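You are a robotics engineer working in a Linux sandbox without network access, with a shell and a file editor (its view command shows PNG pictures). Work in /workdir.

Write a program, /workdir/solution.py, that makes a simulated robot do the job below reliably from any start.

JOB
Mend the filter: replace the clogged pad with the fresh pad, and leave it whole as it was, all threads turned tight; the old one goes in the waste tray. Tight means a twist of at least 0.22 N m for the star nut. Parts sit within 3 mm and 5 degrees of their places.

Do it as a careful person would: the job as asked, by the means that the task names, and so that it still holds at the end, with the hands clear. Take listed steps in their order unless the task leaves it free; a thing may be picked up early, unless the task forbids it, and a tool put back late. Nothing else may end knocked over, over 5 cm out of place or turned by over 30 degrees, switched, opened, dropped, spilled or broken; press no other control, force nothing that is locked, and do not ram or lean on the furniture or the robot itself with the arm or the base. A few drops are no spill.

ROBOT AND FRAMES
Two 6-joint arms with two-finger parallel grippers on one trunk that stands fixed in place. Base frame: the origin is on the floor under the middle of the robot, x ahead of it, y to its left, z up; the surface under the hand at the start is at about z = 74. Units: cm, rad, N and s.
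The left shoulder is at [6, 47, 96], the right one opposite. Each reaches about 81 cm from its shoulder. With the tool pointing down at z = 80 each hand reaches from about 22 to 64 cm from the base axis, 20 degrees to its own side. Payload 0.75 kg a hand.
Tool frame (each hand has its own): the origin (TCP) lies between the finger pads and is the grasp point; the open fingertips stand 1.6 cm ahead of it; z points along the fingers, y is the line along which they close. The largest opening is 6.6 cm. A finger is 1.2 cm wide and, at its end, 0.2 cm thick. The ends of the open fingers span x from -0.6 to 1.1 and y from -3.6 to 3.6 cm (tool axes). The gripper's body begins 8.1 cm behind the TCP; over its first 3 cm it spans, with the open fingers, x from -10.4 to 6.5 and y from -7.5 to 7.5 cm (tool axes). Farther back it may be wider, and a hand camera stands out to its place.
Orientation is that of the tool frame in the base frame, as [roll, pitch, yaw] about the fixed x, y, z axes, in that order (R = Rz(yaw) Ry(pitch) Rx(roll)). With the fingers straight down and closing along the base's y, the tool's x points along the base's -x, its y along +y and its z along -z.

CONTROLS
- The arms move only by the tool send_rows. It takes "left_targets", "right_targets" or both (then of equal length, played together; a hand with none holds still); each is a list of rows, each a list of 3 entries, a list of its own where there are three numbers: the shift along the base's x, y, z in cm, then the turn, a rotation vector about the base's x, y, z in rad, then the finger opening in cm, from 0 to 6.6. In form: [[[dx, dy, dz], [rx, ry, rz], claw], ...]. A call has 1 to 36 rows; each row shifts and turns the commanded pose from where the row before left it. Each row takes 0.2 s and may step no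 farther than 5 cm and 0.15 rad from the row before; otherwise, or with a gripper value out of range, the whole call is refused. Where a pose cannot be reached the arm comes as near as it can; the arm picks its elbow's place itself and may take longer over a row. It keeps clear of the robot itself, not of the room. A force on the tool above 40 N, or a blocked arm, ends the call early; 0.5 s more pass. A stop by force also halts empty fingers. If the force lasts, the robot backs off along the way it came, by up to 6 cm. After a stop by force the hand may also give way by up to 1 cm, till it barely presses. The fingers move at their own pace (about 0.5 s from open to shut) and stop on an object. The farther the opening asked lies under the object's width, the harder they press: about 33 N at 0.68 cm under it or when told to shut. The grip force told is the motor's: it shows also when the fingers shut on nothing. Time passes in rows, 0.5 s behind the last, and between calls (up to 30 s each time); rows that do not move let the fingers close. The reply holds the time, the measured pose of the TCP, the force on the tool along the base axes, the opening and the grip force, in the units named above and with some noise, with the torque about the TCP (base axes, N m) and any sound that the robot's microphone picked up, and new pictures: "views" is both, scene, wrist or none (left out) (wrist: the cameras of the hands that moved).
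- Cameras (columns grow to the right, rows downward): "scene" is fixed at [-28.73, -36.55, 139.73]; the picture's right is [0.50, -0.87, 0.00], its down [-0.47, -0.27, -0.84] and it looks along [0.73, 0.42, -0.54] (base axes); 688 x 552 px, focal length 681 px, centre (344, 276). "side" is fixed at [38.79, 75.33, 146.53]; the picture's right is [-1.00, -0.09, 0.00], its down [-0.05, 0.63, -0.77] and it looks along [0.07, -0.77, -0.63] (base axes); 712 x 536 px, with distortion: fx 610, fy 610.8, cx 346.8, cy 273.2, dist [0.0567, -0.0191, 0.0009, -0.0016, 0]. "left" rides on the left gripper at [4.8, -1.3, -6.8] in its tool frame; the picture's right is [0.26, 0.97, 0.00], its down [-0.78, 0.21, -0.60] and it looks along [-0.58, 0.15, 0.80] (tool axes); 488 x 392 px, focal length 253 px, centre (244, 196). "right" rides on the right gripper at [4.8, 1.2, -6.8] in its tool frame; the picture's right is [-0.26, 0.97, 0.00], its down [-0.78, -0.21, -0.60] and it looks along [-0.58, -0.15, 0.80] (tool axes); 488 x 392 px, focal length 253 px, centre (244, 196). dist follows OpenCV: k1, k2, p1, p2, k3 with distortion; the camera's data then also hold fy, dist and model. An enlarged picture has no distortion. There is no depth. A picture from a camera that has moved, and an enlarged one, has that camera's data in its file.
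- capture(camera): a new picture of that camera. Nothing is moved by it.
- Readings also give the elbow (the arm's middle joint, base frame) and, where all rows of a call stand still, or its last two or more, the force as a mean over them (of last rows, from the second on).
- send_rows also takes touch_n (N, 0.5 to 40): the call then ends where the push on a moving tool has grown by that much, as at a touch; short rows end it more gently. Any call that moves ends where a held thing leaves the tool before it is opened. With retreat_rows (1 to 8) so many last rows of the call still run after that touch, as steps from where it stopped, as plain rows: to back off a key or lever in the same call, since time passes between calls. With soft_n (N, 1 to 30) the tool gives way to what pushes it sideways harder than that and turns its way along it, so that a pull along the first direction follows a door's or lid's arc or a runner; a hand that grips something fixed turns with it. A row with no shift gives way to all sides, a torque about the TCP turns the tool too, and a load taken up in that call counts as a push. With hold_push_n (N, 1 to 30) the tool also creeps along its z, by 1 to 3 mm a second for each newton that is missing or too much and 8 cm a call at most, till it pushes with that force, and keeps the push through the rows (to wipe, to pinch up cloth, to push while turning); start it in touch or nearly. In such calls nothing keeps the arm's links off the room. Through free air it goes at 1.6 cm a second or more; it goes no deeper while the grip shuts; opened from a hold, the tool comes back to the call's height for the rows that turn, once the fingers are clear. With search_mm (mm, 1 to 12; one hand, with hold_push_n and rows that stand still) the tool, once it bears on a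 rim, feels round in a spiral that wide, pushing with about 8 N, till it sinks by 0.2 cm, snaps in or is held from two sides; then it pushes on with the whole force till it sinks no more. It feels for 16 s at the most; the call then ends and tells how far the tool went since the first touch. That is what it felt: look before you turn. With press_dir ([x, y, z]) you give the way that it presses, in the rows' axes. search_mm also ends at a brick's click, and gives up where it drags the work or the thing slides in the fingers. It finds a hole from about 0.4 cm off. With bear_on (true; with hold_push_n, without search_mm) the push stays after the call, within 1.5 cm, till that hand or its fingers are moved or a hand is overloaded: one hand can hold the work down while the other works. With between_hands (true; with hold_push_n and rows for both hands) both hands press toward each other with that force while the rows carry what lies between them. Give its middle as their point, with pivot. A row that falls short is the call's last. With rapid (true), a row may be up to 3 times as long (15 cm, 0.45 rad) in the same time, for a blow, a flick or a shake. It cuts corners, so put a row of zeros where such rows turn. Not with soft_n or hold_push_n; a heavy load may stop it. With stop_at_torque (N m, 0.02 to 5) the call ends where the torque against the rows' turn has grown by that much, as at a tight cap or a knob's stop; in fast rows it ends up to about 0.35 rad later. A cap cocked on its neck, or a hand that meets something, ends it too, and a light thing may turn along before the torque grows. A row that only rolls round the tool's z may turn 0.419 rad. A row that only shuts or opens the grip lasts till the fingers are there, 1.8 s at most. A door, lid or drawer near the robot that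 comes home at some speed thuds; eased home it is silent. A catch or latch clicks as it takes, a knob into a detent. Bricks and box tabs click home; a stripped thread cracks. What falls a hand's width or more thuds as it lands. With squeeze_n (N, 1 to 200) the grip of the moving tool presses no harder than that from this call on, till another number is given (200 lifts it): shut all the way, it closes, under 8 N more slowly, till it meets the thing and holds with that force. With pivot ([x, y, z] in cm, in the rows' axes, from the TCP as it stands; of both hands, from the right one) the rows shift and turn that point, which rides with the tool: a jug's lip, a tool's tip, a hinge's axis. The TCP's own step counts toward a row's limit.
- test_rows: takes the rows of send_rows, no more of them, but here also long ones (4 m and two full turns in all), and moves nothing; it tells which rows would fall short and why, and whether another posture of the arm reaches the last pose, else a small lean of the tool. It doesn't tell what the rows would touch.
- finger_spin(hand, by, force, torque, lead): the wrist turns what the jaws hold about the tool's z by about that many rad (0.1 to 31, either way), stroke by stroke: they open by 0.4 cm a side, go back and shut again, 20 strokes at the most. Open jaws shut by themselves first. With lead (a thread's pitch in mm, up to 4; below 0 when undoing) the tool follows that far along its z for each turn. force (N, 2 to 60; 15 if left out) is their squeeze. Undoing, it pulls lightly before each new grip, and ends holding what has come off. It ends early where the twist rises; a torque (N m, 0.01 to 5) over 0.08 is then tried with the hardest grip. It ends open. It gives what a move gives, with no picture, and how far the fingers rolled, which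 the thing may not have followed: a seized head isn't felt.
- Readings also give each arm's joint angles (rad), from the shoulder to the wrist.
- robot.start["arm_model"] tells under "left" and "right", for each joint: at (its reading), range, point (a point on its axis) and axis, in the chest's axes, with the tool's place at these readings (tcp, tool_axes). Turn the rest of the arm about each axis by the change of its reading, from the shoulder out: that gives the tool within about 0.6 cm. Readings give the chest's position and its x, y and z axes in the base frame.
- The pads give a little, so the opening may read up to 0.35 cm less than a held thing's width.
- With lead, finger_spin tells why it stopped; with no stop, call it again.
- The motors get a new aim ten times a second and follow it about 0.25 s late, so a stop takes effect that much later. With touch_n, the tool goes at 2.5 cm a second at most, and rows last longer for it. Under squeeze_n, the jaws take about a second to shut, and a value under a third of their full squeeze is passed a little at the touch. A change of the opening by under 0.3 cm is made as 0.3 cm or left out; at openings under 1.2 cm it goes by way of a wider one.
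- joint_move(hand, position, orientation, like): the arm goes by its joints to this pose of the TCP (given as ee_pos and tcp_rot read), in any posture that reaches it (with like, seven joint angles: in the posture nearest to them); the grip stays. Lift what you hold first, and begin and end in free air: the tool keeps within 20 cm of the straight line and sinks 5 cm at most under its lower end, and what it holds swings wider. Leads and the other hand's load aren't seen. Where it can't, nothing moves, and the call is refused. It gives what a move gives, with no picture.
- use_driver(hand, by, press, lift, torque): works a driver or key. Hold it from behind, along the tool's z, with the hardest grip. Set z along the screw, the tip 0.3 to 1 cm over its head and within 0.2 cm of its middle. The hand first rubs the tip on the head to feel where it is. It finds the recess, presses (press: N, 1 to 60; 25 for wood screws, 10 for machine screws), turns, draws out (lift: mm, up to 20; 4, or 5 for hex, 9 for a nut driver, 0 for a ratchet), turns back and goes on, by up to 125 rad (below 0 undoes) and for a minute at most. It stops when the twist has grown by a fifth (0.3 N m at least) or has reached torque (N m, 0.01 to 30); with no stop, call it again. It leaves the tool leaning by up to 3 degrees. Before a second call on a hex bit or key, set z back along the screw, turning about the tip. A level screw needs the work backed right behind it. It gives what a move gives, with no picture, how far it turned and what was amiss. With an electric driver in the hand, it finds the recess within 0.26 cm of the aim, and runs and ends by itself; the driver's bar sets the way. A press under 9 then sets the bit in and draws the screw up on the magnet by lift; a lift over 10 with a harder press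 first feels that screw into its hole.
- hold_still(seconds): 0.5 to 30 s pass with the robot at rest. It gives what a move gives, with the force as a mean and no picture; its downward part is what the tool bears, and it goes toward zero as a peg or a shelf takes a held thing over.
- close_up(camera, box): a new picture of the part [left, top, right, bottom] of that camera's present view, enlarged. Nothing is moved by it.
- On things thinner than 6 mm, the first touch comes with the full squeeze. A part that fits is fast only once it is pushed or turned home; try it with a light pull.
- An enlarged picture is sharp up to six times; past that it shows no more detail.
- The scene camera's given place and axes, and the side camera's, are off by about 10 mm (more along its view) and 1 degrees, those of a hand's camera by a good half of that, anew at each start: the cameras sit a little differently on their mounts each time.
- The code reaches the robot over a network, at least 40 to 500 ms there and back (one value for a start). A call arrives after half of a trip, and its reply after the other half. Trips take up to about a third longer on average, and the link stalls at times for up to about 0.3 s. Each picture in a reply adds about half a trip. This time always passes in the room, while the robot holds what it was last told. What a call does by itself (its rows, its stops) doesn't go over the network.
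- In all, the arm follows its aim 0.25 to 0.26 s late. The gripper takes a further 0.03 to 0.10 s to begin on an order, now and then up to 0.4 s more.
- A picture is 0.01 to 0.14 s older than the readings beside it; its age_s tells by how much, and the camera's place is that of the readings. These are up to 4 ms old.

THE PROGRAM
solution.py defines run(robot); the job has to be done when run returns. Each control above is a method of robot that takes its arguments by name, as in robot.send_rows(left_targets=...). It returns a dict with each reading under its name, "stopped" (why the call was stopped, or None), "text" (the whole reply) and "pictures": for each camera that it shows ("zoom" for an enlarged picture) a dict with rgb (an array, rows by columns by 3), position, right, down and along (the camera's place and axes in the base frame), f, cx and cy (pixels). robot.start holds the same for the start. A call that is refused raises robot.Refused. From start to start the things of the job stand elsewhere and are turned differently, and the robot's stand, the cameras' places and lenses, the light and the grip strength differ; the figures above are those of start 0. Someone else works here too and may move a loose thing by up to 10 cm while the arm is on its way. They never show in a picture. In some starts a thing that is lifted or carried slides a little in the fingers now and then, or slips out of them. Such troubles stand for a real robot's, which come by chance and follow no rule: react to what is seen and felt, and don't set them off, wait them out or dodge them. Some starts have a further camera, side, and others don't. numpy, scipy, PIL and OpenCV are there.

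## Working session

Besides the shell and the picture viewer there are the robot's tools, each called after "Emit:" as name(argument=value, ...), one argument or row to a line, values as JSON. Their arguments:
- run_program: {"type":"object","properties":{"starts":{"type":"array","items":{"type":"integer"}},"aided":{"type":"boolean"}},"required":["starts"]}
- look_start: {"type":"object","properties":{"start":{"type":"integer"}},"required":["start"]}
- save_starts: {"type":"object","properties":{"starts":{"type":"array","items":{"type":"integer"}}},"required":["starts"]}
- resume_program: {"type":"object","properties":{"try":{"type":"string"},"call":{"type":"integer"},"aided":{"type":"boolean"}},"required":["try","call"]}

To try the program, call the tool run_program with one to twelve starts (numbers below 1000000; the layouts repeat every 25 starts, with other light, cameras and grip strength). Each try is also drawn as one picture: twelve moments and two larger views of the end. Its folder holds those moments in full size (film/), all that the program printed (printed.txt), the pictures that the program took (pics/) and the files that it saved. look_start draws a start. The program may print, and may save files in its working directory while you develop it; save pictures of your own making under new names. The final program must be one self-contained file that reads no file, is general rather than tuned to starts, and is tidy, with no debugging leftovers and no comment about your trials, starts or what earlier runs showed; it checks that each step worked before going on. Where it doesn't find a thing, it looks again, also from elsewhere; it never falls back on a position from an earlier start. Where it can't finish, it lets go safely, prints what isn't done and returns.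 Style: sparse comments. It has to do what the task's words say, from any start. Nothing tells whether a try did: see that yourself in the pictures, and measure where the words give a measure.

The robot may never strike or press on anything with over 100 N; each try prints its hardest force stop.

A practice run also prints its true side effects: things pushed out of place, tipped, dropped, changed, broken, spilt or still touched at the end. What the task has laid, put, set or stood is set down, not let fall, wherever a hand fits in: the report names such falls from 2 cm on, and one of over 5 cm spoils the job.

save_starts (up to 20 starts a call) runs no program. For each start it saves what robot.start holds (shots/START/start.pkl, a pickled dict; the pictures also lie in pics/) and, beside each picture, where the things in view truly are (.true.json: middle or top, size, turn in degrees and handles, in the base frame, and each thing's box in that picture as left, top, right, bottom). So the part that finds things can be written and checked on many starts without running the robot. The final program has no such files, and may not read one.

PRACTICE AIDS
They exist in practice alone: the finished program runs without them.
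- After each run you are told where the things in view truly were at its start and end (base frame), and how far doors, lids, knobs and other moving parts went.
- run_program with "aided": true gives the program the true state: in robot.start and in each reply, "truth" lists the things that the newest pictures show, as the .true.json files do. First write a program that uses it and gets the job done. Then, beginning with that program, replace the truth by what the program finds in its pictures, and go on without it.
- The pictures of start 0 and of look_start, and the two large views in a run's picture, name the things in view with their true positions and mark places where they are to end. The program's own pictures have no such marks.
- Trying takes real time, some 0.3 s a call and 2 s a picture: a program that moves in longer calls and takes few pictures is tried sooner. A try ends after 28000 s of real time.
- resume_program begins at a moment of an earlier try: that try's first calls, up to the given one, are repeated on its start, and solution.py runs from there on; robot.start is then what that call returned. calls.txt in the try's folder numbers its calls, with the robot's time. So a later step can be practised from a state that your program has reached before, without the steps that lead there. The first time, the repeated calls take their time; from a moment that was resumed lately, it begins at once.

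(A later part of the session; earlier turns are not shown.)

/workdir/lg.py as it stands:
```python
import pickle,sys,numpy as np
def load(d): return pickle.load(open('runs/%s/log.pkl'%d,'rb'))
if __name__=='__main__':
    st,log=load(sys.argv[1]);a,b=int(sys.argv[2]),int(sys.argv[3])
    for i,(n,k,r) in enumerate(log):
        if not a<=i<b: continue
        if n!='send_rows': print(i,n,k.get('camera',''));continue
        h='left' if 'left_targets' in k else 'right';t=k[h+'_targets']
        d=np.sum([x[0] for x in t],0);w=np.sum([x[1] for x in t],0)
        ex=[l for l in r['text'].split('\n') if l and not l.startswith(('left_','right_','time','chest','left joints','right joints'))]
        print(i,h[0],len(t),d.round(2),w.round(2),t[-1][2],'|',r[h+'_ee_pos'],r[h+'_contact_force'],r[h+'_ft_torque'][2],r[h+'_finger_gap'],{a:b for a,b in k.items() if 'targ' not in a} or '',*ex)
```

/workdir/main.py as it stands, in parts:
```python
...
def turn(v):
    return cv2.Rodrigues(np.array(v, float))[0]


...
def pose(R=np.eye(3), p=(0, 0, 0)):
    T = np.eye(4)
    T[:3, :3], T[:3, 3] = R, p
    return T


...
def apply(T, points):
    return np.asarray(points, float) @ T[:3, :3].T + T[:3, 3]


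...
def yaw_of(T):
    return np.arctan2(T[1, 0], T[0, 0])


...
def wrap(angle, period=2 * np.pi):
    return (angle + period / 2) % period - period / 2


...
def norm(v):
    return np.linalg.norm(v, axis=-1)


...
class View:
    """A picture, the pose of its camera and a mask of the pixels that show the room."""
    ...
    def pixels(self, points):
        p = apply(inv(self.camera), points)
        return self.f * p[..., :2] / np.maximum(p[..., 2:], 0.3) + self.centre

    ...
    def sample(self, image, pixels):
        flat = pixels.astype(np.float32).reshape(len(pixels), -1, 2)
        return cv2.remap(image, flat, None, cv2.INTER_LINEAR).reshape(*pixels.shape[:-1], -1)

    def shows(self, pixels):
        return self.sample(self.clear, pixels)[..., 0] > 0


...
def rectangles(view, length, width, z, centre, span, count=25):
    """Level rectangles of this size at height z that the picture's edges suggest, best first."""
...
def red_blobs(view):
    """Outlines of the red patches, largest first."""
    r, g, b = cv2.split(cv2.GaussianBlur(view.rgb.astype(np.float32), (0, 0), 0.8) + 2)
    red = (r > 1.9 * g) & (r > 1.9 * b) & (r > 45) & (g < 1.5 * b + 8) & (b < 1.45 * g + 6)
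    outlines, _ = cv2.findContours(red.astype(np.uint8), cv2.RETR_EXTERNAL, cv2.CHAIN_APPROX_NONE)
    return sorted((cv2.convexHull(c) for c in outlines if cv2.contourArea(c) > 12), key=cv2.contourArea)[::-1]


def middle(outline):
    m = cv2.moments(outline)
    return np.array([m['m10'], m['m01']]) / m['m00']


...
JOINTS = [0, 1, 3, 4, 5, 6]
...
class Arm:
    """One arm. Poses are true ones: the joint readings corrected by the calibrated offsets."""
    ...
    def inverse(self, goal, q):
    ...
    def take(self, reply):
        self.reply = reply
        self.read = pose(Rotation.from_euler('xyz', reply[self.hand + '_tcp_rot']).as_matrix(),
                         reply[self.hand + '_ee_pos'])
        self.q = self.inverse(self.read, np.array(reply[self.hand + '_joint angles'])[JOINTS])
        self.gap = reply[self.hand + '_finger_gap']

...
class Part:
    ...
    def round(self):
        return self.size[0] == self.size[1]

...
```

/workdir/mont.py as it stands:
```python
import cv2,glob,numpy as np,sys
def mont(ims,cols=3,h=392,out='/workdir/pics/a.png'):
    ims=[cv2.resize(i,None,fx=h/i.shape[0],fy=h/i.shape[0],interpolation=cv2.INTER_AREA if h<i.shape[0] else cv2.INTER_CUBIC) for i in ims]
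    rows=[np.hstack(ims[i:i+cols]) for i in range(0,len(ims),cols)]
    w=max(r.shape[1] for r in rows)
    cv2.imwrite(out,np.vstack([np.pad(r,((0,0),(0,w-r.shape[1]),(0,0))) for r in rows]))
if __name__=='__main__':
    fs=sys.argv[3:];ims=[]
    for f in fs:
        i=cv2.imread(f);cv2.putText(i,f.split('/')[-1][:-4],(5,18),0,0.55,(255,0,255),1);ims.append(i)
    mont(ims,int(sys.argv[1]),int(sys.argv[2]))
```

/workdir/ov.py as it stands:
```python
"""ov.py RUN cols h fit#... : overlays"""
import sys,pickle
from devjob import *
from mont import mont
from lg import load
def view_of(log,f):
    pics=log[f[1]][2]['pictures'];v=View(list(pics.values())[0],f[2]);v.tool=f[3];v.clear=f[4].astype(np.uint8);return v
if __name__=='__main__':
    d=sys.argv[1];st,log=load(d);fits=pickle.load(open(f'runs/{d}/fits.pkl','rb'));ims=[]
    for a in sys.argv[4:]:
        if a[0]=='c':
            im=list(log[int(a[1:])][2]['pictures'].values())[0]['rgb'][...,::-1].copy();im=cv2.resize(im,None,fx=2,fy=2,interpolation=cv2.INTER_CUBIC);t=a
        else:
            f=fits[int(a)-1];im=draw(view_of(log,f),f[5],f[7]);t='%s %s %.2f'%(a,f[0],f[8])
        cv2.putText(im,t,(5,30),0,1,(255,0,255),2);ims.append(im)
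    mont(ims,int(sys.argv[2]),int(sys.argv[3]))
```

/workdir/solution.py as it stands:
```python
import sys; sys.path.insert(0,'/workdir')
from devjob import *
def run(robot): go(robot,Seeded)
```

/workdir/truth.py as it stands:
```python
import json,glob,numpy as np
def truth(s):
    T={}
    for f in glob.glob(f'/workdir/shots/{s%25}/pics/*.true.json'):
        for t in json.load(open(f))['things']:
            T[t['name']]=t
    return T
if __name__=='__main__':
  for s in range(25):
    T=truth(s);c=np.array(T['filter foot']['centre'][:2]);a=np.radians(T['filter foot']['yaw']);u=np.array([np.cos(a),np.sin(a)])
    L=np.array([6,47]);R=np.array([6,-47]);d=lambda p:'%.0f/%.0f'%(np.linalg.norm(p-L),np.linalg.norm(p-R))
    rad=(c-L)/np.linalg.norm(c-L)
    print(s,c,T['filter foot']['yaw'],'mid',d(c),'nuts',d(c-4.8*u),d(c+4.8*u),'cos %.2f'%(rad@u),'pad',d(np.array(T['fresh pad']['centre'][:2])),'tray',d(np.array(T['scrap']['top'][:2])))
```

Emit:
run_program(
  starts=[3,5],
  aided=true,
)

```text
start 3: the program ran to its end; ended at 286 s after 176 calls; force stops 0; side effects: none; picture: runs/014_start3/film.png
truly, at the start (base frame, cm): filter foot middle [46.5, 17.5, 79.7], turned -54.0 degrees; fresh pad middle [37.9, -13.5, 74.4], turned -57.0 degrees; collector plate middle [46.5, 17.5, 79.1], turned -54.0 degrees; feed plate middle [46.5, 17.5, 80.5], turned -54.0 degrees; coarse pad middle [46.5, 17.5, 81.6], turned -54.0 degrees; head plate middle [46.5, 17.5, 83.9], turned -54.0 degrees; star nut middle [43.7, 21.3, 84.6], turned -54.0 degrees; star nut middle [49.4, 13.6, 84.6], turned -54.0 degrees; clogged pad middle [46.5, 17.5, 77.9], turned -54.0 degrees; scrap top [57.0, -15.0, 74.4], turned -90.0 degrees; waste tray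 middle [57.0, -15.0, 75.4], turned -90.0 degrees
truly, at the end (base frame, cm): filter foot middle [46.3, 17.5, 79.7], turned -55.0 degrees; fresh pad middle [37.9, -13.5, 74.4], turned -57.0 degrees; collector plate middle [46.3, 17.5, 79.1], turned -55.0 degrees; feed plate middle [46.3, 17.5, 80.5], turned -55.0 degrees; coarse pad middle [46.3, 17.5, 81.6], turned -55.0 degrees; head plate middle [46.3, 17.5, 83.9], turned -55.0 degrees; star nut middle [52.6, 33.2, 75.1], turned 136.0 degrees; star nut middle [30.2, 17.3, 75.1], turned 101.0 degrees; clogged pad middle [46.3, 17.5, 77.9], turned -55.0 degrees; scrap top [57.0, -15.0, 74.4], turned -90.0 degrees; waste tray middle [57.0, -15.0, 75.4], turned -90.0 degrees; filter leaflet middle [87.4, 17.5, 87.3], turned -87.0 degrees
  0.05  0.11]
unscrew c16 left star nut
locate c16 left star nut
  fit#7 c18 filter q0.72 n304 [0.2 0.1 0. ] [ 0.03  0.08 -0.11]
  fit#8 c20 star nut q0.49 n58 [ 0.  -0.1  3.6] [-0.2  -0.15  0.06]
  fit#9 c24 star nut q0.56 n58 [-0.  -0.  -2.1] [-0.09 -0.14 -0.08]
  fit#10 c31 star nut q0.55 n58 [-0.1  0.  -2.7] [ 0.19 -0.04  0.09]
  fit#11 c39 star nut q0.54 n58 [-0.   0.   4.3] [0.15 0.09 0.08]
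  fit#12 c47 star nut q0.53 n58 [0.  0.1 6.4] [0.12 0.13 0.01]
  fit#13 c55 star nut q0.62 n58 [-0.1 -0.   5.5] [-0.03  0.12 -0.04]
  fit#14 c62 star nut q0.76 n58 [-0.   0.  11.8] [-0.14  0.09 -0.04]
  fit#15 c70 star nut q0.75 n58 [-0.1 -0.   0.2] [-0.12 -0.02  0.01]
  fit#16 c79 star nut q0.73 n59 [ 0.  -0.1 -1. ] [-0.1  -0.1   0.02]
lift c83 left
  fit#17 c85 held q0.77 n45 [ 0.5 -0.2 -0.4] [ 0.09 -0.06 -0.02]
put c85 left [52. 34. 74.]
unscrew c90 left star nut
locate c90 left star nut
  fit#18 c92 filter q0.74 n464 [ 0.5  0.  -0. ] [-0.03  0.07  0.01]
  fit#19 c94 star nut q0.52 n58 [-0.  -0.   3.4] [-0.17  0.02 -0.05]
  fit#20 c97 star nut q0.58 n58 [-0.1 -0.  -1.4] [-0.08 -0.06  0.05]
  fit#21 c104 star nut q0.57 n57 [-0.  -0.  -2.5] [ 0.19 -0.09  0.11]
  fit#22 c113 star nut q0.51 n56 [ 0.  -0.   0.2] [0.21 0.05 0.02]
  fit#23 c123 star nut q0.57 n59 [-0.  -0.   7.4] [0.08 0.14 0.02]
  fit#24 c131 star nut q0.68 n58 [-0.  -0.  11.9] [0.02 0.18 0.03]
  fit#25 c141 star nut q0.77 n58 [-0.   0.   5.4] [-0.17  0.15  0.05]
  fit#26 c149 star nut q0.70 n58 [-0.1 -0.1 -1.1] [-0.17  0.01  0.03]
  fit#27 c156 star nut q0.73 n59 [ 0.  -0.1 -0. ] [-0.11 -0.13  0.01]
lift c160 left
  fit#28 c162 held q0.76 n45 [ 0.4 -0.3 -0.6] [ 0.1  -0.06 -0.05]
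put c162 left [30. 18. 74.]
locate c168 left head plate
  fit#29 c170 filter q0.73 n384 [ 0.6  0.1 -0.9] [-0.1  -0.04  0.01]
pick c170 left head plate [-1.5 -0.   1.9]
  fit#30 c172 head plate q0.67 n124 [0.  0.1 0. ] [0.06 0.01 0.17]
n, part, [main])
    ~~~~~~~~~~~~~~^^^^^^^^^^^^^^^^^^^^
  File "/workdir/main.py", line 953, in set_aside
    self.put(arm, self.carry(arm, part, [spot @ R for R in part.turns()]))
                  ~~~~~~~~~~^^^^^^^^^^^^^^^^^^^^^^^^^^^^^^^^^^^^^^^^^^^^^
  File "/workdir/main.py", line 947, in carry
    self.pick(arm, part, grip)
    ~~~~~~~~~^^^^^^^^^^^^^^^^^
  File "/workdir/devjob.py", line 24, in w
    return _f(s,*a,**k)
  File "/workdir/main.py", line 826, in pick
    raise Mishap(f'the fingers did not get round the {part.name}')
main.Mishap: the fingers did not get round the head plate

start 5: the program ran to its end; ended at 39 s after 20 calls; force stops 0; side effects: none; picture: runs/014_start5/film.png
truly, at the start (base frame, cm): filter foot middle [40.8, 18.2, 79.7], turned -66.0 degrees; fresh pad middle [34.2, -15.3, 74.4], turned 161.0 degrees; collector plate middle [40.8, 18.2, 79.1], turned -66.0 degrees; feed plate middle [40.8, 18.2, 80.5], turned -66.0 degrees; coarse pad middle [40.8, 18.2, 81.6], turned -66.0 degrees; head plate middle [40.8, 18.2, 83.9], turned -66.0 degrees; star nut middle [38.8, 22.6, 84.6], turned -66.0 degrees; star nut middle [42.8, 13.8, 84.6], turned -66.0 degrees; clogged pad middle [40.8, 18.2, 77.9], turned -66.0 degrees; scrap top [52.0, -15.0, 74.4], turned -90.0 degrees; waste tray middle [52.0, -15.0, 75.4], turned -90.0 degrees; filter leaflet middle [71.1, 20.8, 87.3], turned -96.0 degrees
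truly, at the end (base frame, cm): filter foot middle [40.8, 18.2, 79.7], turned -66.0 degrees; fresh pad middle [34.2, -15.3, 74.4], turned 161.0 degrees; collector plate middle [40.8, 18.2, 79.1], turned -66.0 degrees; feed plate middle [40.8, 18.2, 80.5], turned -66.0 degrees; coarse pad middle [40.8, 18.2, 81.6], turned -66.0 degrees; head plate middle [40.8, 18.2, 83.9], turned -66.0 degrees; star nut middle [38.8, 22.6, 84.6], turned -66.0 degrees; star nut middle [42.8, 13.8, 84.6], turned -66.0 degrees; clogged pad middle [40.8, 18.2, 77.9], turned -66.0 degrees; scrap top [52.0, -15.0, 74.4], turned -90.0 degrees; filter leaflet middle [71.1, 20.8, 87.3], turned -96.0 degrees; waste tray middle [52.0, -15.0, 75.4], turned -90.0 degrees
calibrate c3 left filter
  fit#1 c6 cal q0.45 n330 [ 0.  -0.3 -2.5] [-1.57 -0.76  0.19]
  fit#2 c8 cal q0.53 n381 [ 0.8  0.7 -0.3] [-0.64  0.49  0.24]
  fit#3 c10 cal q0.45 n363 [ 0.3 -0.3  0.3] [ 0.4  -0.14  0.21]
  fit#4 c12 cal q0.48 n359 [ 0.3 -0.7  0.3] [-0.04  0.12  0.32]
  fit#5 c14 cal q0.48 n260 [-0.4 -1.4  0.6] [-0.44  0.06  0.17]
  fit#6 c16 cal q0.47 n355 [-0.2 -0.4 -0.1] [-0.55  0.    0.13]
unscrew c16 left star nut
locate c16 left star nut
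  fit#7 c18 filter q0.51 n323 [-0.1 -0.7  0. ] [-0.15  0.1  -0.06]
  fit#8 c20 star nut q0.01 n58 [-0.  -0.   1.1] [-0.02  0.   -0.  ]
e "/workdir/devjob.py", line 29, in go
    try: getattr(cls(robot),fn)()
         ~~~~~~~~~~~~~~~~~~~~~~^^
  File "/workdir/main.py", line 961, in work
    self.unscrew(main, nut)
    ~~~~~~~~~~~~^^^^^^^^^^^
  File "/workdir/devjob.py", line 24, in w
    return _f(s,*a,**k)
  File "/workdir/main.py", line 910, in unscrew
    self.sight(arm.look(), nut, (0.5, 0.5, 20, 0.2, 0.2, 0.15))
    ~~~~~~~~~~^^^^^^^^^^^^^^^^^^^^^^^^^^^^^^^^^^^^^^^^^^^^^^^^^
  File "/workdir/main.py", line 706, in sight
    raise Mishap(f'the {part.name} is not where it was')
main.Mishap: the star nut is not where it was
```

```bash
cd /workdir; python3 lg.py 014_start3 170 180 | cut -c1-150; python3 ov.py 014_start5 4 330 1 2 3 4 5 6 7 8
```

```text
170 l 7 [ 0.65  0.07 -8.22] [ 0.01 -0.01 -0.33] 6.6 | [45.38, 18.44, 85.51] [0.4, -1.4, 2.4] 0.07 6.6 
171 capture left
172 l 2 [-0.21 -0.39 -1.64] [0. 0. 0.] 6.6 | [45.32, 18.37, 83.85] [0.9, -0.2, 1.9] -0.07 6.6 
173 l 1 [ 0.59 -0.34  1.6 ] [-0.02 -0.03  0.  ] 6.6 | [45.27, 18.35, 83.83] [0.2, 0.6, -3.3] 0.0 6.6 
174 l 1 [0.16 0.1  0.2 ] [-0.   -0.   -0.01] 6.6 | [45.41, 18.33, 84.14] [-1.6, 0.7, -3.2] 0.11 6.6 
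175 l 1 [-0.31  0.41 -0.54] [0.   0.01 0.  ] 6.6 | [45.31, 18.31, 83.86] [7.2, -6.1, -2.4] 0.01 6.6 
```

View /workdir/pics/a.png

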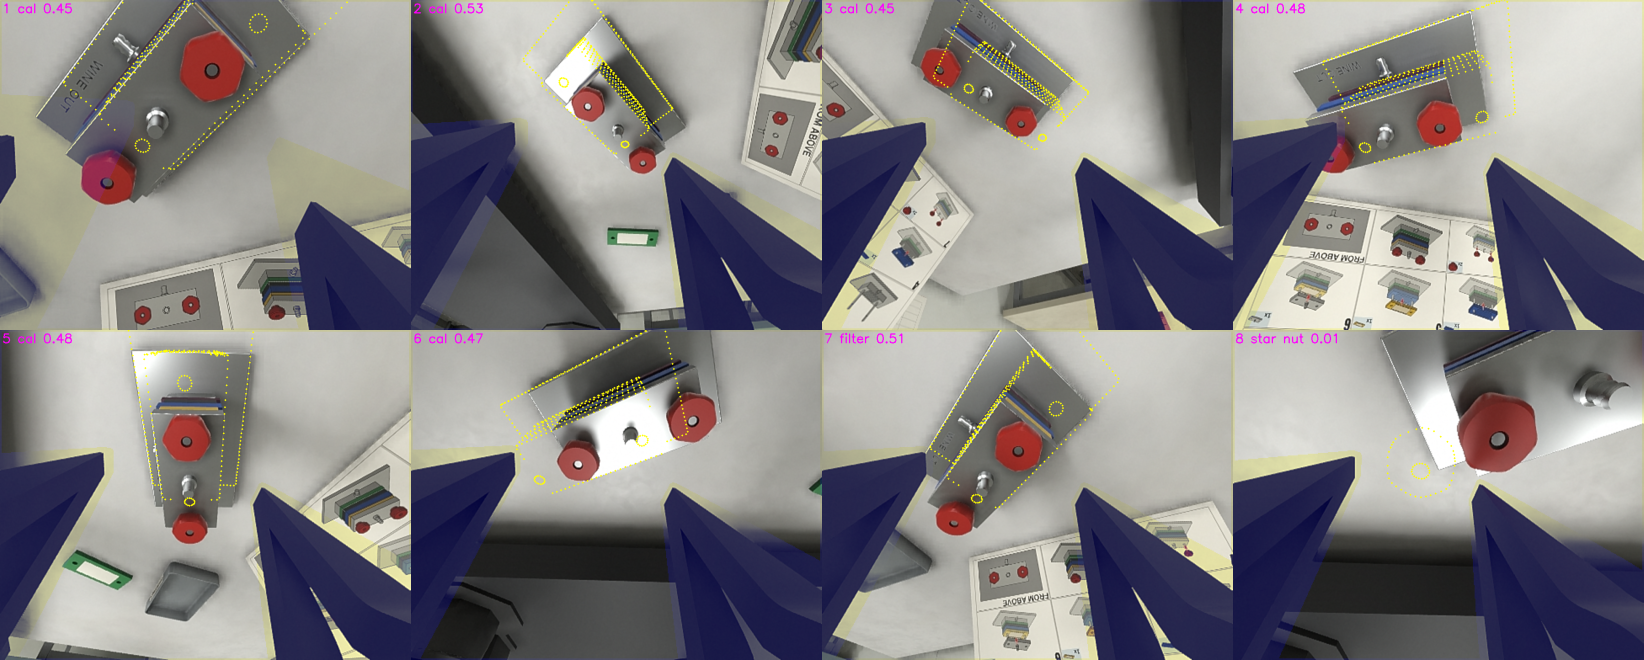

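```bash
cd /workdir && ls -l --time-style=full-iso runs/01[34]*/{solution.py,log.pkl,film.png} | awk '{print $7,$9}' | cut -c1-8,19-; cat > fr2.py <<'E'
from devjob import *
from lg import load
class R:
    def __init__(s,st,log):s.start=st;s.log=log
    def joint_move(s,hand,**k):return [r for n,a,r in s.log if n=='joint_move' and a['hand']==hand][0]
def series(d,hand='left'):
    st,log=load(d);a=Arm(R(st,log),hand);out=[];C=a.command
    for i,(n,k,r) in enumerate(log):
        if n!='send_rows' or hand+'_targets' not in k:continue
        q0=a.q;qs=[a.inverse(C,q0)]
        for dp,dr,c in k[hand+'_targets']:
            C=pose(turn(dr)@C[:3,:3],C[:3,3]+dp);qs.append(a.inverse(C,qs[-1]))
        a.take(r);out.append((i,np.array(qs),q0,a.q,k[hand+'_targets'][-1][2],a.gap,r['time'],np.array(r[hand+'_joint angles'])[JOINTS]))
        if r['stopped']:C=a.read
    return a,out
if __name__=='__main__':
    a,S=series('013_start3')
    for i,qs,q0,q1,c,g,t,_ in S:
        if c>4 and 160<i<240: print(i,len(qs)-1,'dcmd',((qs[-1]-qs[0])*1e3).round()[:5].astype(int),'last',((qs[-1]-qs[-2])*1e3).round()[:5].astype(int),'moved',((q1-q0)*1e3).round()[:5].astype(int),'res',((q1-qs[-1])*1e3).round(0)[:5].astype(int),q1[1:3].round(2))
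E
python3 fr2.py
```

```text
00:00:00 runs/013_start3/film.png
17:14:36 runs/013_start3/log.pkl
17:00:24 runs/013_start3/solution.py
00:00:00 runs/014_start3/film.png
17:27:57 runs/014_start3/log.pkl
17:19:10 runs/014_start3/solution.py
00:00:00 runs/014_start5/film.png
17:19:56 runs/014_start5/log.pkl
17:19:07 runs/014_start5/solution.py
164 2 dcmd [0 0 0 0 0] last [0 0 0 0 0] moved [ 0  0  0  0 -2] res [ 3 14 -4 -3 13] [0.49 1.97]
165 3 dcmd [   1 -112  -19    1  109] last [  0 -32  -6   1  38] moved [   0 -107  -11    5  111] res [ 2 19  3  0 15] [0.38 1.96]
166 11 dcmd [-264   74 -576    9  525] last [ -43   60 -119    1   60] moved [-264   65 -588   11  526] res [ 2 11 -8  2 16] [0.44 1.37]
168 7 dcmd [ -10  123   81   -5 -193] last [  0  30  27   0 -56] moved [  -8  122   66   -3 -182] res [  4  10 -24   5  27] [0.57 1.44]
170 3 dcmd [  8  28  14   0 -42] last [  3   7   8  -1 -16] moved [  0  27  13   2 -42] res [ -5   9 -25   7  27] [0.59 1.45]
178 2 dcmd [0 0 0 0 0] last [0 0 0 0 0] moved [ 0  0 -1  0  4] res [ 3 15 -6 -1 22] [0.54 1.9 ]
179 3 dcmd [   0 -109  -17   -3  111] last [  0 -31  -5  -1  36] moved [  0 -98 -11   0 106] res [ 2 26  0  2 16] [0.44 1.89]
180 13 dcmd [ 404   17 -514   -7  511] last [ 48  43 -86  -1  42] moved [ 402   -8 -506   -6  506] res [ 0  0  7  3 12] [0.43 1.38]
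182 8 dcmd [ 10 242 -73 -47 -14] last [  0  38  33  -1 -71] moved [   8  253 -104  -47   -1] res [ -1  11 -23   3  25] [0.69 1.28]
184 2 dcmd [ -3  21   5  -1 -26] last [ -2   7   7  -1 -16] moved [ -1  20   9   0 -31] res [  1  10 -19   4  20] [0.71 1.29]
185 1 dcmd [ -1 -28   3  -2   0] last [ -1 -28   3  -2   0] moved [ 0  0  3 -2 -1] res [  2  37 -20   4  20] [0.71 1.29]
186 1 dcmd [-3 -4  2  0  0] last [-3 -4  2  0  0] moved [ 0  1 -2 -1  6] res [  5  42 -24   3  25] [0.71 1.29]
187 1 dcmd [-3 -4  3  2 -4] last [-3 -4  3  2 -4] moved [-2 -8  6  1 -8] res [  6  38 -21   2  21] [0.7 1.3]
196 2 dcmd [0 0 0 0 0] last [0 0 0 0 0] moved [ 0 -3  4  4 -5] res [ 0  5 -6  5 18] [0.34 2.31]
197 3 dcmd [   0 -152  -13    6  133] last [  0 -42  -5   0  48] moved [   1 -147   -2    3  128] res [ 1 10  5  3 13] [0.2 2.3]
198 13 dcmd [  60  245 -916   -1  575] last [   5   78 -141   -2   49] moved [  58  249 -932   -3  584] res [ -2  14 -12   1  23] [0.44 1.37]
200 8 dcmd [ -20  160  104    5 -252] last [  0  34  21   0 -55] moved [ -17  149  100   11 -250] res [  1   3 -15   7  25] [0.59 1.47]
202 3 dcmd [  8  31  10  -5 -41] last [  4  11   2  -3 -12] moved [  1  30  14  -6 -50] res [ -5   2 -11   6  15] [0.62 1.49]
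203 1 dcmd [  1   1 -21  -2  12] last [  1   1 -21  -2  12] moved [ 1  3 -9 -6 13] res [-5  4  2  2 16] [0.63 1.48]
211 2 dcmd [0 0 0 0 0] last [0 0 0 0 0] moved [ 0  0  4  0 -4] res [ 0 14 -2  2 13] [0.56 1.87]
212 3 dcmd [   0 -108  -12    4  100] last [  0 -31  -4   1  35] moved [   2 -101   -4   -3  100] res [ 1 21  6 -4 14] [0.46 1.87]
213 17 dcmd [ 689   -2 -485   11  520] last [ 51  43 -80   2  37] moved [ 689  -11 -500   16  527] res [ 1 11 -9  1 21] [0.44 1.37]
215 9 dcmd [ 11 278 -56 -53 -67] last [  0  40  23  -1 -62] moved [  9 272 -60 -51 -71] res [ -1   6 -14   3  17] [0.72 1.31]
217 1 dcmd [-11 -16 -23   5  10] last [-11 -16 -23   5  10] moved [ -3   0 -11   4   6] res [ 6 22 -2  2 13] [0.72 1.3 ]
218 1 dcmd [ 0 -9 18 -6  1] last [ 0 -9 18 -6  1] moved [-3  0  6  0 -1] res [  4  31 -14   7  11] [0.72 1.3 ]
219 3 dcmd [  9  54  11  -1 -44] last [  2  10   3  -1 -13] moved [  0  29  14  -2 -36] res [ -5   6 -12   6  19] [0.75 1.32]
220 1 dcmd [  2 -13 -19   0  -1] last [  2 -13 -19   0  -1] moved [ 3 -2 -6 -4 -3] res [-4 18  1  2 18] [0.74 1.31]
228 2 dcmd [0 0 0 0 0] last [0 0 0 0 0] moved [ 0 -1  1  0  2] res [ 0 17 -5  3 17] [0.87 1.22]
229 3 dcmd [  0 -84 -17   2  83] last [  0 -23  -5   1  28] moved [  1 -69 -11  -1  80] res [ 1 33  1  0 14] [0.8  1.21]
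230 14 dcmd [-468 -366  166   21   56] last [-63  -8 -19   9  -5] moved [-463 -362  157   17   60] res [ 5 37 -9 -4 18] [0.44 1.37]
232 9 dcmd [ -11  233  125    0 -318] last [  0  41  15   0 -56] moved [ -14  199  123    9 -319] res [  2   3 -10   5  16] [0.64 1.49]
234 1 dcmd [ 11   3 -24  -7  10] last [ 11   3 -24  -7  10] moved [  4   7 -13  -5  11] res [-5  7  0  7 17] [0.65 1.48]
235 2 dcmd [ -4  24  22   2 -34] last [ -2  11   5   2 -17] moved [  0  19  14  -4 -37] res [-1  2 -8  1 14] [0.67 1.49]
```

```bash
cd /workdir
cat > t2.py <<'E'
from ov import *
from truth import truth
def white(v):
    p=v.rgb[::4,::4].reshape(-1,3).astype(float);p=p[p.max(1)<1.35*p.min(1)];l=p.sum(1);lo,hi=np.percentile(l,(55,90));return np.median(p[(l>=lo)&(l<=hi)],0)
def tint(v,T,h,pts=[(x,y) for x in(-5.7,-4.2,4.2,5.7) for y in(-1.7,-1,1,1.7)]):
    u=v.pixels(apply(T,[(x,y,h) for x,y in pts]));ok=v.shows(u)
    c=np.median(v.sample(v.log,u)[ok],0)-np.log(white(v)+20)
    return np.array([c.mean(),c[0]-c[1],c[2]-c[1]])
if __name__=='__main__':
  for d in('013_start3',):
    st,log=load(d);fits=pickle.load(open(f'runs/{d}/fits.pkl','rb'))
    for i,f in enumerate(fits):
        if i>=29 and f[0] not in('filter','cal'):
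            h=f[5].solids[0][1,2] if f[0]!='waste tray' else .4
            print(i+1,f[0],tint(view_of(log,f),f[7],h),end=' | ')
  print()
  for n,(l,w,h) in (('fresh pad',(12.4,5.8,.9)),('waste tray',(17.7,10.7,2.8))):
    out=[]
    for s in range(25):
        st=pickle.load(open(f'shots/{s}/start.pkl','rb'));t=truth(s)
        if n not in t:continue
        for cam in('scene','right'):
            v=View(st['pictures'][cam]);R=rectangles(v,l,w,74+h,t[n]['centre'][:2],36,3)
            for sc,T in R:
                if sc>.75 and norm(T[:2,3]-t[n]['centre'][:2])<4.5 and abs(wrap(yaw_of(T)-t[n]['yaw']*DEG,np.pi))<.2: out.append(tint(v,T,0));break
    print(n,len(out),np.percentile(out,(0,10,50,90,100),axis=0).T)
  out={k:[] for k in('nut','head')}
  for s in range(25):
    st=pickle.load(open(f'shots/{s}/start.pkl','rb'))
    for cam in('scene','left'):
        v=View(st['pictures'][cam]);B=red_blobs(v)
        if B:c=v.sample(v.log,middle(B[0])[None]+[[3,0]])[0]-np.log(white(v)+20);out['nut'].append([c.mean(),c[0]-c[1],c[2]-c[1]])
  print(np.percentile(out['nut'],(0,10,50,90,100),axis=0).T)
E
python3 t2.py
```

```text
30 head plate [-0.47 -0.01 -0.01] | 31 held [-0.4  -0.02 -0.01] | 33 coarse pad [-0.52  0.15 -1.04] | 34 held [-0.44  0.15 -1.04] | 36 feed plate [-0.7  -0.41  0.54] | 37 held [-0.68 -0.4   0.54] | 39 collector plate [-1.07 -0.03  0.02] | 40 held [-1.11 -0.03  0.02] | 42 clogged pad [-0.83  0.38  0.23] | 43 held [-0.83  0.38  0.23] | 50 waste tray [-0.26 -0.03  0.02] | 51 clogged pad [-0.82  0.38  0.24] | 52 clogged pad [-0.75  0.29  0.16] | 53 held [-0.74  0.3   0.18] | 54 fresh pad [-0.7  -0.61 -0.4 ] | 55 fresh pad [-0.64 -0.49 -0.33] | 56 held [-0.62 -0.45 -0.31] | 57 fresh pad [-0.68 -0.61 -0.4 ] | 58 fresh pad [-0.64 -0.6  -0.4 ] | 59 held [-0.6  -0.59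 -0.38] | 60 held [-0.66 -0.65 -0.42] | 
fresh pad 35 [[-0.76 -0.71 -0.63 -0.58 -0.55]
 [-0.64 -0.61 -0.58 -0.47 -0.4 ]
 [-0.42 -0.4  -0.38 -0.32 -0.28]]
waste tray 26 [[-0.64 -0.54 -0.46 -0.37 -0.22]
 [-0.04 -0.04 -0.03 -0.03 -0.02]
 [ 0.02  0.02  0.03  0.04  0.05]]
[[-1.19 -0.99 -0.89 -0.75 -0.29]
 [ 0.16  0.6   0.88  0.98  1.04]
 [-0.17 -0.08 -0.06 -0.03  0.  ]]
```

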